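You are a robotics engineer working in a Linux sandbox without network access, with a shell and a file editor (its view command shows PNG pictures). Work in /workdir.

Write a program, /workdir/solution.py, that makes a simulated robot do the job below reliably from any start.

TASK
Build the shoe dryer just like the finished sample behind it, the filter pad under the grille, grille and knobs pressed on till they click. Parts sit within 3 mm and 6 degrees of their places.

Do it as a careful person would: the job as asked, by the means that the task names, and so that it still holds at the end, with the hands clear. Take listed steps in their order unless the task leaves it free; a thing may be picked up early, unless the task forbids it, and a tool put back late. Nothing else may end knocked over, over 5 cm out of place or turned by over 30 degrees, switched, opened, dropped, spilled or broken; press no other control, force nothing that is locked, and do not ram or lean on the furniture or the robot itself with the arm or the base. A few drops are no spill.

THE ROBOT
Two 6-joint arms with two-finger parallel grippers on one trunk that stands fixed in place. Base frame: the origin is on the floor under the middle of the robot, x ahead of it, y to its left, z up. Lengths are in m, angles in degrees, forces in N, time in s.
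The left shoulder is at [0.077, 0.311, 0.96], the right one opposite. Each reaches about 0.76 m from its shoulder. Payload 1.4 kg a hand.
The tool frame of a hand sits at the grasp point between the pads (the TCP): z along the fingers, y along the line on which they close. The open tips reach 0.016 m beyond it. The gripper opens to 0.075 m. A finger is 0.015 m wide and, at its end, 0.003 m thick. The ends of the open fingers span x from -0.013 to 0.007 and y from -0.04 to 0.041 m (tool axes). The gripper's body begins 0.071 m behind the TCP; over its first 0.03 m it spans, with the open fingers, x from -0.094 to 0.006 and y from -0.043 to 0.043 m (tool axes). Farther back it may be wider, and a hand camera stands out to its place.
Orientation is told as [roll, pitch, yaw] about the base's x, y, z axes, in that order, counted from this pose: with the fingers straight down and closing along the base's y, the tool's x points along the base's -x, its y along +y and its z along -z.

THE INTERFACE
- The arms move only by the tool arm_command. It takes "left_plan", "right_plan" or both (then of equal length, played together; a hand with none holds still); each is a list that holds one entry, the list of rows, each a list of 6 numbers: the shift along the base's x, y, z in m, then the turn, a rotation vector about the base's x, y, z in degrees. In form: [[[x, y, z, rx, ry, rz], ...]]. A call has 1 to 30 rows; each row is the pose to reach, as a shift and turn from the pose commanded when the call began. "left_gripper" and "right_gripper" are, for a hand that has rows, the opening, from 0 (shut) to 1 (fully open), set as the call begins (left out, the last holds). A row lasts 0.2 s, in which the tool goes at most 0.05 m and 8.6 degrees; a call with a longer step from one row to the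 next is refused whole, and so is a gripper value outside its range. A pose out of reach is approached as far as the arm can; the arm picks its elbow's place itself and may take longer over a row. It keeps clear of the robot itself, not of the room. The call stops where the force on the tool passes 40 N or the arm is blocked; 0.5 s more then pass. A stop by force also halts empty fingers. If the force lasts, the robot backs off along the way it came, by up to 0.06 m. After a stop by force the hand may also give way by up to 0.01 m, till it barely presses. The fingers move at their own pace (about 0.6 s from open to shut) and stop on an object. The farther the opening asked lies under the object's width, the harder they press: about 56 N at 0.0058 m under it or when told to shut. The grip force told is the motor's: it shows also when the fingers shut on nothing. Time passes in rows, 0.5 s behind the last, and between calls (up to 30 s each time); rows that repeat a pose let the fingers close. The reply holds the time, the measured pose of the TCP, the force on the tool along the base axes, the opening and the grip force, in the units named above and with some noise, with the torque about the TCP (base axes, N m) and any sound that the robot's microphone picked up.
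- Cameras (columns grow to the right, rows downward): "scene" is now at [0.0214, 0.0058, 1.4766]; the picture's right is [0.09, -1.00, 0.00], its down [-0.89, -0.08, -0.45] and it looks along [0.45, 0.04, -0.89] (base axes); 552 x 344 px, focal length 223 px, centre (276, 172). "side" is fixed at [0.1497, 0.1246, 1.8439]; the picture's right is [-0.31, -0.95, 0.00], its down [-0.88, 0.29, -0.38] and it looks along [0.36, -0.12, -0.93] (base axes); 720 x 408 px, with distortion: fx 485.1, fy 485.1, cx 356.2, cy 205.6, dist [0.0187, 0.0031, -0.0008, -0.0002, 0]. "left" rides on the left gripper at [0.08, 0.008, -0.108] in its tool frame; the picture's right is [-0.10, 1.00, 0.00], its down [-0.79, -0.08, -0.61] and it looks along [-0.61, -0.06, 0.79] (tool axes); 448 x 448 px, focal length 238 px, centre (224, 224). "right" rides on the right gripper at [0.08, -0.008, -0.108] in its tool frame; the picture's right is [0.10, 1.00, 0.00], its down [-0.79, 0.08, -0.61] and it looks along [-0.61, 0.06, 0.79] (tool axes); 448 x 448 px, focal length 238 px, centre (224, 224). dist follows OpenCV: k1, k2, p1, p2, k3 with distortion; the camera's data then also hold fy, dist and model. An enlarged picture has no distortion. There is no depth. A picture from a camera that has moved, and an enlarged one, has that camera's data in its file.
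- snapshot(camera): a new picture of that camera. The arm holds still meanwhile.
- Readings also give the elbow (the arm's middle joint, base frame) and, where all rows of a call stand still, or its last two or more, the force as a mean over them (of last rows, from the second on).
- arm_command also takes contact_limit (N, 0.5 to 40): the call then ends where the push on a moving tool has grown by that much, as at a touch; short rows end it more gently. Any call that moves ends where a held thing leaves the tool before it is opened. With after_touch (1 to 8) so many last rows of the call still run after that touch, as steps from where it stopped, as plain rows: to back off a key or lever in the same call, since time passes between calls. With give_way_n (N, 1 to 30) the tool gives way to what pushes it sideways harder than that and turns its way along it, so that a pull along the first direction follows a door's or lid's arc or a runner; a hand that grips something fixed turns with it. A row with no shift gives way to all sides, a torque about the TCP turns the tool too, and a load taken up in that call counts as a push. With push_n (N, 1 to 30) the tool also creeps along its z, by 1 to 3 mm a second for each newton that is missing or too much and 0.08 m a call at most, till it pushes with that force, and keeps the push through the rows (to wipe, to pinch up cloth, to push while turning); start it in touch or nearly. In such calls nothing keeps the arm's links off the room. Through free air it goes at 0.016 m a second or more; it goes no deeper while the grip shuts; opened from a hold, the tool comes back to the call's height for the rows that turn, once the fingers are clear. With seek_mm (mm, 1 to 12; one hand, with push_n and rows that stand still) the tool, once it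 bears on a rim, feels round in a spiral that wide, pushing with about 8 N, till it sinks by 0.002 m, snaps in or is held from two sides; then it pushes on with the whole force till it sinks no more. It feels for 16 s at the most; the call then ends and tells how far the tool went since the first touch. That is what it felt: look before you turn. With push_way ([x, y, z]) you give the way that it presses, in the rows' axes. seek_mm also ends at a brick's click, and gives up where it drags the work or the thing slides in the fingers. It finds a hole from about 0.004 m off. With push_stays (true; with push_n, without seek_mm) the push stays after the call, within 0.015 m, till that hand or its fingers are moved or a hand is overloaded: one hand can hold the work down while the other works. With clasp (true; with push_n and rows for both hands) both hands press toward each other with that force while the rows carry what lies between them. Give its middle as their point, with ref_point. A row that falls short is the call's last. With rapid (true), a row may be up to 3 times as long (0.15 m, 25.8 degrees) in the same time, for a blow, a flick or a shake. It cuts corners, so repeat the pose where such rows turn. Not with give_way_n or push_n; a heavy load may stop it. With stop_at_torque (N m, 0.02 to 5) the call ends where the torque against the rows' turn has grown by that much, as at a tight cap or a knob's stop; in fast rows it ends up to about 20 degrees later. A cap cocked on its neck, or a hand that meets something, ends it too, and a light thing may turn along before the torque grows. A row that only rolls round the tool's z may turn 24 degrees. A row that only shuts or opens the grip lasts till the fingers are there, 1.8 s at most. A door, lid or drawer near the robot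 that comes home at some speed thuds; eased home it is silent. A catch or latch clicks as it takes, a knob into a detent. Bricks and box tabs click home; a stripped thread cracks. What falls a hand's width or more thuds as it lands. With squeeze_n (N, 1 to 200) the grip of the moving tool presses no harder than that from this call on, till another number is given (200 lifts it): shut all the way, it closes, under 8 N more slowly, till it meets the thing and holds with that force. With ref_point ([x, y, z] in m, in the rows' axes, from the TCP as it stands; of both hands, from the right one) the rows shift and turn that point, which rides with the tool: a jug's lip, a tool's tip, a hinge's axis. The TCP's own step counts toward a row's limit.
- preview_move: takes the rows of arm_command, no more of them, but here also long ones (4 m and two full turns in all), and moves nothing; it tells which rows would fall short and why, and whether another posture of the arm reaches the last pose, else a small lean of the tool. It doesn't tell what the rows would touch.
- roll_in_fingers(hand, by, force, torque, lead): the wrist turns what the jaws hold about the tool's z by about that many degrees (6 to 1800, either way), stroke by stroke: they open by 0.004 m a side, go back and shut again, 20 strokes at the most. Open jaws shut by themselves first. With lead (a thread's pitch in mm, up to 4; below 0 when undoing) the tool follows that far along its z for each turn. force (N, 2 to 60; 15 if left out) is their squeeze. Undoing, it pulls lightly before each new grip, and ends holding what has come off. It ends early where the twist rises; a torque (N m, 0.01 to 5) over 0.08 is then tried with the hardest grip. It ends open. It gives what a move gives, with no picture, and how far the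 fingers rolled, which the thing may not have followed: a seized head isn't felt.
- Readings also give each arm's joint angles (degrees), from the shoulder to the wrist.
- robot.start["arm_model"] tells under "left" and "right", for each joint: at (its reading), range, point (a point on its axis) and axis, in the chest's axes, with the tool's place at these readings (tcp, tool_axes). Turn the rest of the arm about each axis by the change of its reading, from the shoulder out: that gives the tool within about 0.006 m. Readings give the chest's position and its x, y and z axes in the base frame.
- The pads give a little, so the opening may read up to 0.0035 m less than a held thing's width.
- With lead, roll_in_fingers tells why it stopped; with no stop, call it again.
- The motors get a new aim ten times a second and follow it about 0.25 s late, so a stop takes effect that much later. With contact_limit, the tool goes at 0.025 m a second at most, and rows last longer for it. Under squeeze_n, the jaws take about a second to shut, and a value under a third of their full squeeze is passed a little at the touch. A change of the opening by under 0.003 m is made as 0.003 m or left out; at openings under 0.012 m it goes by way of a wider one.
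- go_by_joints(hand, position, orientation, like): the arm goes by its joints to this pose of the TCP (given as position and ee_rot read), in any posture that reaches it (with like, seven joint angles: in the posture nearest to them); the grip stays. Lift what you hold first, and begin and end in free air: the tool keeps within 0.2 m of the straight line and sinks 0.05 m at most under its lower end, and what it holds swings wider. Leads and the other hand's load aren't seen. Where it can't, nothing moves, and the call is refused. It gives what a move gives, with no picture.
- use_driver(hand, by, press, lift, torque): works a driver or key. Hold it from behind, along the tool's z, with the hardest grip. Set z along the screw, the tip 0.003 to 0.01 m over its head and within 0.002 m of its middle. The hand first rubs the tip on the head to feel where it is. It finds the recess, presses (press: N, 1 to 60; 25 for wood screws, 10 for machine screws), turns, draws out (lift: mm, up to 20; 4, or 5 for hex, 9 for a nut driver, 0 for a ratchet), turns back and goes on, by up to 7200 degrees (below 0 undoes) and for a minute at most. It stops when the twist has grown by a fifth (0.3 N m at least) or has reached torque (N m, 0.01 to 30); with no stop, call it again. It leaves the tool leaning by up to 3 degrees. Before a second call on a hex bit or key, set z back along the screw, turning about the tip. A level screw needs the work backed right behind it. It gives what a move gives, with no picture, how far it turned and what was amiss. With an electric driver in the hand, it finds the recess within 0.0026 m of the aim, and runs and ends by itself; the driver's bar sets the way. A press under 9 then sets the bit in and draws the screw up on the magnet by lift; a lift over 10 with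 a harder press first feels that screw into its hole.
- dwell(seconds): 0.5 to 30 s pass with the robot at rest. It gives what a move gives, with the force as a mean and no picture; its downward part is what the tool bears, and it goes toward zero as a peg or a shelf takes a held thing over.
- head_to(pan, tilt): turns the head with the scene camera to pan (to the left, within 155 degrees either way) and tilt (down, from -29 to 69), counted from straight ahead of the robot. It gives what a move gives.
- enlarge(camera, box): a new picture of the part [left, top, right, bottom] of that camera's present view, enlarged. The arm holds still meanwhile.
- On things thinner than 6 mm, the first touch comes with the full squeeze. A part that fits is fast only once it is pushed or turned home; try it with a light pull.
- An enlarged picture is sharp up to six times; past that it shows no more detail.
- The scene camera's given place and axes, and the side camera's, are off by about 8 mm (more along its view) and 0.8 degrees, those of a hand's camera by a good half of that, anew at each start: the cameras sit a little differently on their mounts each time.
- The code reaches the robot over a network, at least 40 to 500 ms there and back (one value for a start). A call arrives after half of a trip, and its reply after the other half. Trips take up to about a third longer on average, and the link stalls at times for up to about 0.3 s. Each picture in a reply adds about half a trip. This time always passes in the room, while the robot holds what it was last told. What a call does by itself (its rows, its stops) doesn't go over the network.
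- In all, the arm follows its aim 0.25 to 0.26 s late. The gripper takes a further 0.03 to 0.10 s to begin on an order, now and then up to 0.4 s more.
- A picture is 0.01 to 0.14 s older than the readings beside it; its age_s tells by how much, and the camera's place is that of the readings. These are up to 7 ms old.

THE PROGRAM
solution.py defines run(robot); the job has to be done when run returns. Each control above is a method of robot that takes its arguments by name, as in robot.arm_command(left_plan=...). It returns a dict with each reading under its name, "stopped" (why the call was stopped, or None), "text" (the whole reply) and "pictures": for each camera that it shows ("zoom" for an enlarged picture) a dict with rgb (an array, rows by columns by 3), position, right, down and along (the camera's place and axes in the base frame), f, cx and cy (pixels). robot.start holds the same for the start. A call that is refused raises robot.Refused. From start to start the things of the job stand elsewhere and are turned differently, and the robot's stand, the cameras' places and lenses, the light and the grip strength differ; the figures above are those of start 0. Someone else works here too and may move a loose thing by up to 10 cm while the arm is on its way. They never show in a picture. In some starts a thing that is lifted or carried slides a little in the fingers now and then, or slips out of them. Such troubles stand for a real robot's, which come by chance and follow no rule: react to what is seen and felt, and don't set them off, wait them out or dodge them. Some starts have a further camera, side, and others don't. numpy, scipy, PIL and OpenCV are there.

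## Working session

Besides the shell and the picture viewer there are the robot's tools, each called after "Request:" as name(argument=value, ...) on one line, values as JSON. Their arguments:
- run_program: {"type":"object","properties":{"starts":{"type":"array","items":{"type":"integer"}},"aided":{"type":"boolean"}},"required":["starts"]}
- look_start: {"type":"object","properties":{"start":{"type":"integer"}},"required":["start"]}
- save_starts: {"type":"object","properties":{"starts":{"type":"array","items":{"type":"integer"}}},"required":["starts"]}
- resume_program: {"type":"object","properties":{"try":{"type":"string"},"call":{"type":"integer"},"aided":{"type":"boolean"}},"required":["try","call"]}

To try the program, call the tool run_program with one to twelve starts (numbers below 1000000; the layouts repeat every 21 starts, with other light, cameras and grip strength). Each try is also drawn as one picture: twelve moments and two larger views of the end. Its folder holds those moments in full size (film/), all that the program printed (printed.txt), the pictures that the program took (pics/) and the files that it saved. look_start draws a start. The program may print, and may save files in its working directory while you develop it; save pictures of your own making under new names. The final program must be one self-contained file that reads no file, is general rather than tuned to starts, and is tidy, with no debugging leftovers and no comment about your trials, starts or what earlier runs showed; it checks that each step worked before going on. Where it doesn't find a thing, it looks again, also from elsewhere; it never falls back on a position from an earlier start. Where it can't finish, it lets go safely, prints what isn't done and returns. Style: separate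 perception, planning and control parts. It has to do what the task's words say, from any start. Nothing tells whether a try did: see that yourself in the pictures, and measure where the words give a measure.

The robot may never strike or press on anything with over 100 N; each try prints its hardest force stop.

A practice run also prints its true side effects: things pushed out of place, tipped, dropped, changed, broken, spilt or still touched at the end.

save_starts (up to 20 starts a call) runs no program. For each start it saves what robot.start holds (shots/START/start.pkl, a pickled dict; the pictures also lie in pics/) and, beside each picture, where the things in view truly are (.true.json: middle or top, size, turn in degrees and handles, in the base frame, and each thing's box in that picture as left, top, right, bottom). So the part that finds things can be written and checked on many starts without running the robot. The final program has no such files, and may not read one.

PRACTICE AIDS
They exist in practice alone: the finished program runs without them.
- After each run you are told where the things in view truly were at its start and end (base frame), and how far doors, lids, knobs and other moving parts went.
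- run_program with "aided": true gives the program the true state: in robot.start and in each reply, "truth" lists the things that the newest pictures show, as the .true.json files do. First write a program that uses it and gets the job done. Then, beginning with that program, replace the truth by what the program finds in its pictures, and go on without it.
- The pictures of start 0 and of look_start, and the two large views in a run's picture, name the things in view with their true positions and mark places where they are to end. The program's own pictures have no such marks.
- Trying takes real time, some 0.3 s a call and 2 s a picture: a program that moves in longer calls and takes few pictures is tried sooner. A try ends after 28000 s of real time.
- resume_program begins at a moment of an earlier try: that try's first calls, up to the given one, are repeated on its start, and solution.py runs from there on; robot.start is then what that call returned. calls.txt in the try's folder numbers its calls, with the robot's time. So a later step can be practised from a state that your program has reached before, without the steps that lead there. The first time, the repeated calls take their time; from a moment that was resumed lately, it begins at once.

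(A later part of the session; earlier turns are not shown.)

```bash
cd /workdir && ls && wc -l src/*.py dev/debug.py solution.py && cat dev/build.sh && cat src/a_geometry.py src/b_models.py
```

```text
dev
pics
runs
shots
solution.py
src
start0
v
   125 src/a_geometry.py
   203 src/b_models.py
   168 src/b_robot.py
    61 src/b_scene.py
   221 src/c_edges.py
   278 src/d_finding.py
   254 src/e_eyes.py
   319 src/g_planning.py
   410 src/h_control.py
   114 dev/debug.py
  2153 solution.py
  4306 total
#!/bin/bash
# build.sh [clean]  -> /workdir/solution.py
cd /workdir
cat src/[a-z]_*.py > solution.py
[ "$1" = clean ] || cat dev/debug.py >> solution.py
[ -n "$2" ] && cat "$2" >> solution.py
python3 -c "import solution" && wc -l solution.py
"""Builds the shoe dryer like the finished sample that stands behind it.

The file has five parts: geometry, models, perception, planning and control.
Poses are 4x4 matrices and lengths are in metres, except for the shape tables, which are in millimetres.
"""
import itertools
import re
from collections import Counter
from dataclasses import dataclass, field
from functools import cached_property

import cv2
import numpy as np
from scipy.optimize import least_squares
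from scipy.sparse.csgraph import dijkstra
from scipy.spatial import ConvexHull
from scipy.spatial.transform import Rotation

# ======================================================================================================
# Geometry
# ======================================================================================================

MM = 1e-3
DEG = np.pi / 180


def rot(axis, angle):
    """Pose that turns about axis 0, 1 or 2. An array of angles gives an array of poses."""
    angle = np.asarray(angle, float)
    out = np.zeros(angle.shape + (4, 4))
    i, j = (axis + 1) % 3, (axis + 2) % 3
    out[..., axis, axis] = out[..., 3, 3] = 1
    out[..., i, i] = out[..., j, j] = np.cos(angle)
    out[..., j, i] = np.sin(angle)
    out[..., i, j] = -out[..., j, i]
    return out


def pose(turn=np.eye(3), place=(0, 0, 0)):
    out = np.eye(4)
    out[:3, :3], out[:3, 3] = turn, place
    return out


def shift(x=0.0, y=0.0, z=0.0):
    return pose(place=(x, y, z))


def inv(T):
    return np.linalg.inv(T)


def apply(T, points):
    """Points carried by a pose, or by each of an array of poses."""
    return points @ np.swapaxes(T[..., :3, :3], -1, -2) + T[..., None, :3, 3]


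def twist(x):
    """Pose from a shift and a rotation vector."""
    return pose(Rotation.from_rotvec(x[3:]).as_matrix(), x[:3])


def untwist(T):
    return np.r_[T[:3, 3], Rotation.from_matrix(T[:3, :3]).as_rotvec()]


def adjoint(T):
    """Matrix that carries a small twist from the frame T to the outer frame."""
    turn = T[:3, :3]
    return np.block([[turn, np.cross(T[:3, 3], turn.T).T], [np.zeros((3, 3)), turn]])


def difference(A, B):
    """Shift and rotation vector, along the outer frame's axes, that lead from pose A to pose B."""
    return np.r_[B[:3, 3] - A[:3, 3], Rotation.from_matrix(B[:3, :3] @ A[:3, :3].T).as_rotvec()]


def moved(T, step):
    """The inverse of difference: T shifted and turned about its own origin, along the outer frame's axes."""
    return pose(Rotation.from_rotvec(step[3:]).as_matrix() @ T[:3, :3], T[:3, 3] + step[:3])


def norm(v):
    return np.linalg.norm(v, axis=-1)


def unit(v):
    return v / (norm(v)[..., None] + 1e-12)


def turn_between(a, b):
    """Rotation vector of the shortest turn that takes direction a to direction b."""
    axis = np.cross(a, b) + [1e-12, 0, 0]
    return unit(axis / norm(axis)) * np.arctan2(norm(axis), np.dot(a, b))


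def spread(mm, degrees):
    """Six standard deviations of a pose, from one or three values each for the shift and the turn."""
    return np.r_[np.broadcast_to(mm, 3) * MM, np.broadcast_to(degrees, 3) * DEG]


def rect(w, d, z, x=0.0, y=0.0):
    return np.array([[x + i * w / 2, y + j * d / 2, z] for i, j in ((-1, -1), (1, -1), (1, 1), (-1, 1))])


def cuboid(w, d, z0, z1, x=0.0, y=0.0):
    return np.vstack([rect(w, d, z0, x, y), rect(w, d, z1, x, y)])


def cylinder(r, z0, z1, x=0.0, y=0.0, sides=32):
    a = np.arange(sides) * 2 * np.pi / sides
    return np.vstack([np.c_[x + r * np.cos(a), y + r * np.sin(a), np.full(sides, z)] for z in (z0, z1)])


def prism(profile, width, axis):
    """A plane profile drawn out to both sides along axis 0 or 1."""
    return np.vstack([np.insert(np.array(profile, float), axis, side * width / 2, axis=1) for side in (-1, 1)])


def rounded(corners, radius):
    """Points whose hull is that of the corners, grown by the radius."""
    ball = [v for v in itertools.product((-1, -0.45, 0, 0.45, 1), repeat=3) if max(map(abs, v)) == 1]
    return (corners[:, None] + radius * unit(np.array(ball, float))).reshape(-1, 3)


# ======================================================================================================
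# Models: the parts, the dryer base and the robot
# ======================================================================================================


class Shape:
    """Convex solids and dark markings (given in mm), kept as the edges that a camera can see of them.

    Edges of `sharp` solids show as creases too, those of `smooth` ones only as outlines.
    `lines` and `dark` hold (polygon, face normal) pairs, `pits` the (width, depth, x, y) of holes in the plane z = 0.
    """

    def __init__(self, sharp=(), smooth=(), lines=(), dark=(), pits=()):
        ends, normals, creases = [], [], []
        self.solids, self.planes, self.pits = [], [], np.reshape(pits, (-1, 4)) * MM
        for points, has_creases in [(p, True) for p in sharp] + [(p, False) for p in smooth]:
            hull = ConvexHull(points * MM)
            faces = hull.equations
            self.solids.append(hull.points[hull.vertices])
            self.planes.append(faces[np.unique(faces.round(4), axis=0, return_index=True)[1]])
            for a, (corners, neighbours) in enumerate(zip(hull.simplices, hull.neighbors)):
                for k, b in enumerate(neighbours):
                    bend = faces[a, :3] @ faces[b, :3]
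                    if b > a and bend < 0.99999:
                        ends.append(hull.points[np.delete(corners, k)])
                        normals.append([faces[a, :3], faces[b, :3]])
                        creases.append(has_creases and bend < 0.8)
        plain_edges = len(ends) + sum(len(polygon) for polygon, _ in lines)
        for polygon, normal in [*lines, *dark]:
            if np.cross(polygon[1] - polygon[0], polygon[2] - polygon[1]) @ normal < 0:
                polygon = polygon[::-1]
            for a, b in zip(polygon, np.roll(polygon, -1, axis=0)):
                ends.append([a * MM, b * MM])
                normals.append([normal, normal])
                creases.append(True)
        self.ends, self.normals, self.crease = np.array(ends), np.array(normals, float), np.array(creases)
        self.marking = np.arange(len(ends)) >= plain_edges
        self.points = np.vstack(self.solids)
        self.low, self.high = self.points.min(0), self.points.max(0)
        self.middle = (self.low + self.high) / 2
        self.radius = norm(self.points - self.middle).max()

    @cached_property
    def skin(self):
        """Points about 1 cm apart on the boxes round its solids."""
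        points = []
        for solid in self.solids:
            low, high = solid.min(0), solid.max(0)
            grid = np.array(list(itertools.product(*(np.linspace(a, b, 2 + int((b - a) / 0.016)) for a, b in zip(low, high)))))
            points.append(grid[((grid == low) | (grid == high)).sum(1) >= 2])
        return np.vstack(points)


UP = (0, 0, 1)
FULL_OPENING = 0.075
PINCH = 0.009        # how far beyond the TCP the fingers hold a part
SPIGOT = 14          # height of a duct's narrow top, which a nozzle's collar slips over
BASE_HEIGHT = 50
SOCKET_DEPTH = 20

# The base's frame lies in the middle of its top: x to the right and y to the back, seen from the front.
DUCT_SOCKETS = [(x, 30.2) for x in (-93, -31, 31, 93)]
WELL, SLOT = (-70, -31.7), (0, -31.7)
PINS = [(48, -31.7), (98, -31.7)]
OPENINGS = [(38.6, 30.6, *p) for p in DUCT_SOCKETS] + [(67.1, 39.1, *WELL), (22.8, 34.9, *SLOT)]
HOUSING = cuboid(249.8, 123.7, -46, 0)
BASE = Shape(sharp=[HOUSING], smooth=[cylinder(2.85, 0, 12, *p, sides=12) for p in PINS],
             dark=[(rect(w, d, 0.5, x, y), UP) for w, d, x, y in OPENINGS], pits=np.array(OPENINGS) - [4, 4, 0, 0])
SAMPLE = Shape(sharp=[HOUSING], dark=[(rect(72, 44, 6, *WELL), UP)]
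               + [(rect(3.2, 27, -61.9, 51.3 + 7 * i, -23.5)[:, [0, 2, 1]], (0, -1, 0)) for i in range(9)])


def duct_shape(height):
    body = np.vstack([rect(29.2, 21.2, 0), cuboid(31.85, 23.9, 2.8, height - SPIGOT)])
    return Shape(sharp=[body, cuboid(26, 18, height - SPIGOT, height)], dark=[(rect(23, 15, height), UP)])


def shoe_shape():
    profile = [(9.8, 17), (-9.7, 17), (-31, 31.5), (-31, 38.5), (-28, 42.7), (5.7, 42.7), (9.8, 37.7)]
    return Shape(sharp=[cuboid(34, 26, 0, 16)], smooth=[rounded(prism(profile, 28, 0), 3)],
                 dark=[(rect(20, 2.4, 46, 0, 6 * i - 23), UP) for i in range(5)])


def mitten_shape():
    half = [(14.4, 18.3), (17.9, 35.8), (15.1, 50.2), (9.6, 55)]
    head = rounded(prism(half + [(-x, z) for x, z in half], 15.8, 1), 3)
    vents = [(rect(2.4, 23.2, side * 11.2, 6 * i - 9, 37.5)[:, [0, 2, 1]], (0, side, 0))
             for side in (-1, 1) for i in range(4)]
    return Shape(sharp=[cuboid(34, 26, 0, 15.8)], smooth=[head], dark=vents)


def block_shape(w, d, h, r):
    return Shape(smooth=[rounded(cuboid(w - 2 * r, d - 2 * r, r, h - r), r)])


def grille_shape():
    return Shape(sharp=[cuboid(72, 43.8, 0, 11.8)], lines=[(rect(58.2, 29.8, 11.8), UP)])


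@dataclass(eq=False)
class Kind:
    """A kind of part. Its frame lies in the middle of its foot, z upward."""
    name: str
    shape: Shape
    colour: str
    grips: list            # (closing axis, width in mm, pinch point in mm, cost)
    turns: int = 2         # it looks the same after a full turn divided by this
    flips: bool = False    # it looks the same upside down
    entry: float = 0       # how far it slides in or on before it is seated
    drop: float = 0        # how much of that way it falls, since the fingers can't follow
    squeeze: float = 200
    clicks: bool = False

    @cached_property
    def twins(self):
        """Poses in its own frame in which it looks the same."""
        flip = shift(z=self.shape.high[2]) @ rot(0, np.pi)
        turns = rot(2, np.arange(self.turns) * 2 * np.pi / self.turns)
        return np.concatenate([turns, turns @ flip]) if self.flips else turns

    def tools(self, skews, tilts):
        """Tool poses on it, in its own frame, with its width between the fingers and the cost of each."""
        tilts, grips = rot(1, np.pi + np.array(tilts) * DEG) @ shift(z=-PINCH), {}
        for (axis, width, point, cost), twin, side, skew in itertools.product(self.grips, self.twins, (0, 180), skews):
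            hand = twin @ shift(*np.array(point) * MM) @ rot(2, (side + skew + 90 * (axis == "x")) * DEG)
            span = 2 * abs(apply(inv(hand), self.shape.points)[:, 1]).max() if skew else width * MM
            if not skew or span < FULL_OPENING - 0.008:
                grips[tuple(hand[:3, [1, 3]].ravel().round(4) + 0.0)] = hand @ tilts, span, cost + abs(skew) / 20
        tools, widths, costs = zip(*grips.values())
        return np.concatenate(tools), np.repeat(widths, len(tilts)), np.repeat(costs, len(tilts))

    @cached_property
    def grasps(self):
        return self.tools([0], range(0, 360, 5))

    @cached_property
    def skewed_grasps(self):
        """Grasps that aren't square to its faces: only good for fetching it from where no other reaches."""
        return self.tools([-42, -30, -16, 16, 30, 42], range(-70, -15, 3))

    @cached_property
    def rests(self):
        """The ways in which it can lie on a level top with its middle over the origin, upright first."""
        shape, ups = self.shape, [np.array(UP, float)]
        hull = ConvexHull(shape.points)
        centre = np.mean([solid.mean(0) for solid in shape.solids], axis=0)
        depth = -(hull.equations @ np.r_[centre, 1])
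        for k in np.argsort(depth):
            up = -hull.equations[k, :3]
            lowest_nearby = depth[hull.equations[:, :3] @ up < -0.97].min() > depth[k] - 1e-6
            under = (hull.equations @ np.r_[centre - depth[k] * up, 1]).max() < 1e-5
            if under and lowest_nearby and (self.twins[:, :3, :3] @ up @ np.array(ups).T).max() < 0.93:
                ups.append(up)
        turned = [twist(np.r_[0, 0, 0, turn_between(up, UP)]) for up in ups]
        return [shift(*-(T[:2, :3] @ shape.middle), -apply(T, shape.points)[:, 2].min()) @ T for T in turned]


def across(x, y, z, cost=0.0):
    return [("x", x, (0, 0, z), cost), ("y", y, (0, 0, z), cost)]


def duct(name, height, best):
    grips = across(32, 24, best) + across(32, 24, height - 21, 0.25) + across(26, 18, height - 7, 0.9)
    return Kind(name, duct_shape(height), "grey", grips, entry=0.02)


def knob(name, colour):
    shape = Shape(sharp=[cylinder(13.6, 0, 18)], dark=[(cylinder(4, 0, 0, sides=12)[:12], (0, 0, -1))])
    return Kind(name, shape, colour, [("x", 27.6, (0, 0, 12.5), 0)], turns=24, entry=0.011, clicks=True)


LONG_DUCT, SHORT_DUCT = duct("long duct", 134, 86), duct("short duct", 94, 58)
SHOE = Kind("shoe nozzle", shoe_shape(), "orange",
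            [("x", 34, (0, -3, 31), 0), ("y", 47, (0, -10.5, 36), 0.1), ("x", 34, (0, -25, 38), 0.8),
             ("x", 34, (0, 5, 38), 0.8), ("y", 47, (9, -10.5, 37), 0.9), ("y", 47, (-9, -10.5, 37), 0.9)],
            turns=1, entry=0.014)
SHOE_REVERSED = shift(y=-0.022) @ rot(2, np.pi)   # from above, it looks nearly the same like this
MITTEN = Kind("mitten nozzle", mitten_shape(), "teal",
              across(42, 22, 36) + [("x", 39, (0, 0, 47), 0.8), ("y", 22, (0, 0, 51), 0.6), ("y", 22, (12, 0, 46), 0.8)],
              entry=0.014)
PAD = Kind("filter pad", block_shape(60, 31.9, 18.1, 2.5), "yellow", across(60, 32, 16) + [("y", 32, (18, 0, 16), 1.2)],
           flips=True, entry=0.02, drop=0.014, squeeze=8)
CEDAR = Kind("cedar block", block_shape(16, 27.9, 45, 1.6), "brown",
             across(16, 28, 35) + across(16, 28, 42, 0.7) + [("x", 16, (0, 7, 41), 0.9)], flips=True, entry=0.02)
GRILLE = Kind("filter grille", grille_shape(), "grey",
              [("y", 44, (0, 0, 11), 0), ("x", 72, (0, 0, 11), 1.2), ("y", 44, (22, 0, 11), 1.6)], entry=0.002, clicks=True)
HEAT_KNOB, TIMER_KNOB = knob("heat knob", "red"), knob("timer knob", "blue")
DRYER_BASE = Kind("dryer base", BASE, "white", [], turns=1)
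SAMPLE_BASE = Kind("sample's base", SAMPLE, "white", [], turns=1)

# Boxes of hue (degrees), saturation and value, in pictures that are balanced on the white base.
COLOURS = {
    "orange": [((14, 34), (0.62, 1), (0.2, 1)), ((25, 44), (0.55, 1), (0.88, 1))],
    "teal": [((172, 202), (0.35, 1), (0.04, 1))],
    "yellow": [((44, 68), (0.4, 1), (0.2, 1))],
    "brown": [((6, 23), (0.42, 1), (0.05, 0.9))],
    "red": [((-20, 7), (0.45, 1), (0.08, 1))],
    "blue": [((207, 245), (0.4, 1), (0.1, 1))],
    "grey": [((-180, 180), (0, 0.17), (0, 0.6)), ((190, 290), (0, 0.45), (0, 0.72))],
    "white": [((-180, 180), (0, 0.17), (0.45, 1))],
}
```

```bash
cd /workdir && cat src/b_robot.py src/b_scene.py
```

```text
SIDES = {"left": 1, "right": -1}
UPPER_ARM, FOREARM, WRIST, HAND = 0.264, (0.245, 0, 0.06), 0.074, (0.044, 0, 0.1663)
TOOL_DOWN = rot(1, np.pi)
STRAIGHT = -np.arctan2(FOREARM[0], FOREARM[2])   # the elbow's angle in a stretched arm


def shoulder_of(side):
    return shift(0.06, 0.3 * side, 0.96)


def chain(side, q):
    """Frames of the shoulder, upper arm, forearm, wrist and tool for joint angles along q's last axis."""
    q = np.moveaxis(q, -1, 0)
    shoulder = shoulder_of(side) @ rot(2, q[0]) @ shift(x=0.02)
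    upper = shoulder @ rot(1, q[1])
    fore = upper @ shift(z=UPPER_ARM) @ rot(1, q[2])
    wrist = fore @ shift(*FOREARM) @ rot(1, q[3])
    return shoulder, upper, fore, wrist, wrist @ shift(x=WRIST) @ rot(2, q[4]) @ rot(0, q[5]) @ rot(1, np.pi / 2) @ shift(*HAND)


def solve(side, T):
    """Joint angles for tool poses. Out of reach, the elbow comes out straight."""
    flange = inv(shoulder_of(side)) @ T @ inv(shift(*HAND)) @ rot(1, -np.pi / 2)
    x, y, z = np.moveaxis(flange[..., :3, 3], -1, 0)
    swing = np.arctan2(y, x)
    M = rot(2, -swing) @ flange
    pitch = (np.arctan2(-M[..., 2, 0], M[..., 0, 0]) + np.pi / 2) % (2 * np.pi) - np.pi / 2
    out, up = np.hypot(x, y) - 0.02 - WRIST * np.cos(pitch), z + WRIST * np.sin(pitch)
    fore = norm(np.array(FOREARM))
    bend = np.arccos(np.clip((out ** 2 + up ** 2 - UPPER_ARM ** 2 - fore ** 2) / (2 * UPPER_ARM * fore), -1, 1))
    lean = np.arctan2(out, up) - np.arctan2(fore * np.sin(bend), UPPER_ARM + fore * np.cos(bend))
    elbow = bend + STRAIGHT
    yaw, roll = np.arcsin(np.clip(M[..., 1, 0], -1, 1)), np.arctan2(-M[..., 1, 2], M[..., 1, 1])
    return np.stack([swing, lean, elbow, pitch - lean - elbow, yaw, roll], -1)


def finger_shape(side):
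    """A finger in the tool's frame, with its inner face at y = 0."""
    tip, kink, root, foot = (rect(6 - back, thick, z, (6 + back) / 2, side * thick / 2)
                             for back, thick, z in ((-6, 3, 14), (-26, 8.5, -12), (-47, 18, -40), (-94, 28, -62)))
    return Shape(sharp=[np.vstack([tip, kink]), np.vstack([kink, root]), np.vstack([root, foot])])


FINGERS = {side: finger_shape(side) for side in (-1, 1)}
PALM = Shape(sharp=[cuboid(100, 90, -104, -62, -44), cylinder(33, -200, -104, -44, sides=12)])
CAMERA_ARM = Shape(sharp=[cuboid(90, 20, -132, -114, 35), cuboid(30, 44, -136, -110, 92)])
LINKS = [Shape(sharp=[cuboid(110, 110, -75, 40, -10)]),
         Shape(sharp=[cuboid(70, 84, -30, 290)]),
         Shape(sharp=[cuboid(130, 100, -40, 95, 25), cuboid(200, 70, 25, 95, 180)]),
         Shape(sharp=[cuboid(140, 70, -35, 95, 38)])]
TRUNK = Shape(sharp=[cuboid(270, 880, 840, 895, 25), cuboid(90, 90, 895, 1400, -20)])

# For collision checks, the hand as spheres (x, y, z, radius). A finger's y counts from its inner face.
FINGER_SPHERES = MM * np.array([(x, r, z, r) for z, r, xs in (
    (13.5, 1.5, (-5, 5)), (5, 2.5, (-10, 3.5)), (-3, 3.5, (-17, -7, 2)), (-13, 4.5, (-24, -12, 1)),
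    (-25, 6.5, (-30, -16, -2)), (-39, 9, (-40, -22, -4)), (-57, 13, (-76, -52, -30, -8))) for x in xs])
HAND_SPHERES = MM * np.array([(x, y, -84, 24) for x in (-72, -44, -16) for y in (-22, 22)]
                             + [(-44, 0, z, 36) for z in (-120, -150, -180)]
                             + [(x, 0, -122, 15) for x in (10, 35, 60)] + [(87, y, -118, 20) for y in (-8, 8)])
FOREARM_SPHERES = MM * np.array([(x, 0, 60, 42) for x in (85, 125, 165, 205, 245)])
WRIST_SPHERES = MM * np.array([(37, 0, 0, 40), (74, 0, 55, 45)])


def hand_spheres(opening):
    """The hand's spheres in the tool's frame, for an opening or an array of them."""
    finger = FINGER_SPHERES + np.multiply.outer(opening, [0, 0.5, 0, 0])[..., None, :]
    body = np.broadcast_to(HAND_SPHERES, finger.shape[:-2] + HAND_SPHERES.shape)
    return np.concatenate([finger, finger * [1, -1, 1, 1], body], -2)


def carried(T, spheres):
    centres = apply(T, spheres[..., :3])
    return np.concatenate([centres, np.broadcast_to(spheres[..., 3:], centres.shape[:-1] + (1,))], -1)


def hand_things(tool, opening):
    return [(FINGERS[side], tool @ shift(y=side * opening / 2)) for side in FINGERS] + [(PALM, tool)]


class ArmModel:
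    """Where an arm truly is for given readings. Its errors are learnt from its camera's views of the base."""

    # Errors: the six joints' zeros, the sag of three joints per metre of lever, the arm's root, the camera's mount.
    PRIOR = np.r_[np.array([1.5, 2, 2, 3, 3, 3]) * DEG, np.full(3, 1.5 * DEG), spread(15, [0.3, 0.3, 1]), spread(4, 0.5)]
    UNEXPLAINED = spread(0.7, 0.2)

    def __init__(self, side, lens, ahead):
        self.side, self.lens = side, lens
        self.errors, self.covariance, self.sightings = np.zeros(len(self.PRIOR)), np.diag(self.PRIOR ** 2), []
        self.face(ahead)

    def face(self, ahead):
        """Keeps the arm on the side of the work, since the room behind the robot is unknown."""
        self.ahead = ahead
        self.low = np.array([max(ahead / DEG - 105, -145), -45, -66, -88, -88, -118]) * DEG
        self.high = np.array([min(ahead / DEG + 105, 145), 116, 80, 88, 88, 118]) * DEG

    def slack(self, q):
        """How far the joints are from their limits."""
        return np.minimum(q - self.low, self.high - q).min(-1)

    def bias(self, q, errors):
        _, upper, fore, wrist, tool = chain(self.side, q)
        hand = (tool @ shift(-0.044, 0, -0.1))[..., :2, 3]
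        outward = np.stack([np.cos(q[..., 0]), np.sin(q[..., 0])], -1)
        levers = np.stack([((hand - joint[..., :2, 3]) * outward).sum(-1) for joint in (upper, fore, wrist)], -1)
        return errors[:6] + (levers * errors[6:9]) @ np.eye(6)[1:4]

    def root(self, errors):
        return shoulder_of(self.side) @ twist(errors[9:15]) @ inv(shoulder_of(self.side))

    def frames(self, q, errors=None):
        errors = self.errors if errors is None else errors
        return [self.root(errors) @ frame for frame in chain(self.side, q + self.bias(q, errors))]

    def tool(self, q):
        return self.frames(q)[-1]

    def camera(self, q, errors=None):
        errors = self.errors if errors is None else errors
        return self.frames(q, errors)[-1] @ self.lens @ twist(errors[15:])

    @property
    def mount(self):
        """The camera's pose in the tool's frame."""
        return self.lens @ twist(self.errors[15:])

    def joints_at(self, camera):
        return self.joints(camera @ inv(self.mount))

    def joints(self, T):
        """The readings at which the tool truly has these poses. Out of reach, they lie beyond the limits."""
        true = solve(self.side, inv(self.root(self.errors)) @ T)
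        q = true - self.bias(true - self.errors[:6], self.errors)
        q[..., 2] = np.where(true[..., 2] < STRAIGHT + 2 * DEG, STRAIGHT, q[..., 2])
        return q

    def things(self, q, opening):
        frames = self.frames(q)
        return hand_things(frames[-1], opening) + list(zip(LINKS, frames))

    def link_spheres(self, q):
        _, _, fore, wrist, _ = self.frames(q)
        return np.concatenate([carried(fore, FOREARM_SPHERES), carried(wrist, WRIST_SPHERES)], -2)

    def doubt(self, q, T):
        """Covariance, in its own frame, of where a thing at T will appear to the camera."""
        seen = inv(self.camera(q)) @ T
        steps = np.eye(len(self.errors)) * 1e-5
        J = np.array([untwist(inv(T) @ self.camera(q, self.errors + step) @ seen) for step in steps]).T / 1e-5
        return J @ self.covariance @ J.T + np.diag(self.UNEXPLAINED ** 2)

    def learn(self, q, base, seen, information):
        """Takes in that the base, standing at `base`, had the pose `seen` in the camera's frame."""
        covariance = inv(information + np.eye(6)) + np.diag(self.UNEXPLAINED ** 2)
        self.sightings.append((q, inv(base), seen, np.linalg.cholesky(inv(covariance)).T))
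        qs, into_base, seens, weights = map(np.array, zip(*self.sightings))

        def misfit(scaled):
            off = into_base @ self.camera(qs, scaled * self.PRIOR) @ seens
            off = np.c_[off[:, :3, 3], Rotation.from_matrix(off[:, :3, :3]).as_rotvec()]
            return np.r_[np.einsum("nij,nj->ni", weights, off).ravel(), scaled]

        result = least_squares(misfit, self.errors / self.PRIOR, loss="soft_l1", f_scale=2.5)
        self.errors = result.x * self.PRIOR
        self.covariance = inv(result.jac.T @ result.jac) * np.outer(self.PRIOR, self.PRIOR)


@dataclass(eq=False)
class Part:
    kind: Kind
    T: np.ndarray


@dataclass(eq=False)
class Seat:
    kind: Kind
    place: np.ndarray      # in the base's frame
    under: "Seat" = None   # the seat that has to be filled first
    part: Part = None

    @property
    def ready(self):
        return self.part is None and (self.under is None or self.under.part is not None)


TABLE = Shape(sharp=[cuboid(3000, 3000, -BASE_HEIGHT - 100, -BASE_HEIGHT)])
PLINTH = Shape(sharp=[cuboid(282, 156, -BASE_HEIGHT - 70, -BASE_HEIGHT)])
FINISHED = Shape(sharp=[cuboid(250, 124, -BASE_HEIGHT, 20), cuboid(230, 50, 20, 150, y=20)])
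WORK_AREA = rect(1.16, 0.48, -BASE_HEIGHT * MM)   # in the base's frame


@dataclass
class Scene:
    """What is known of the table."""
    base: np.ndarray
    sample: list = field(default_factory=list)   # (shape, pose) pairs
    seats: list = field(default_factory=list)
    parts: list = field(default_factory=list)    # all that are not in a hand
    spots: list = field(default_factory=list)    # places on the table that are known to bear a part
    misses: Counter = field(default_factory=Counter)   # failed moves, for each kind

    @property
    def level(self):
        return self.base[2, 3] - BASE_HEIGHT * MM

    @property
    def loose(self):
        return [part for part in self.parts if all(seat.part is not part for seat in self.seats)]

    @property
    def open_seats(self):
        return [seat for seat in self.seats if seat.part is None]

    def remove(self, part):
        self.parts.remove(part)
        for seat in self.seats:
            if seat.part is part:
                seat.part = None

    def missing(self):
        """The kinds of the parts that are needed and whose whereabouts aren't known."""
        return list((Counter(seat.kind for seat in self.seats) - Counter(part.kind for part in self.parts)).elements())

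    def things(self, without=()):
        parts = [(part.kind.shape, part.T) for part in self.parts if part not in without]
        return [(BASE, self.base), *parts, *self.sample]
```

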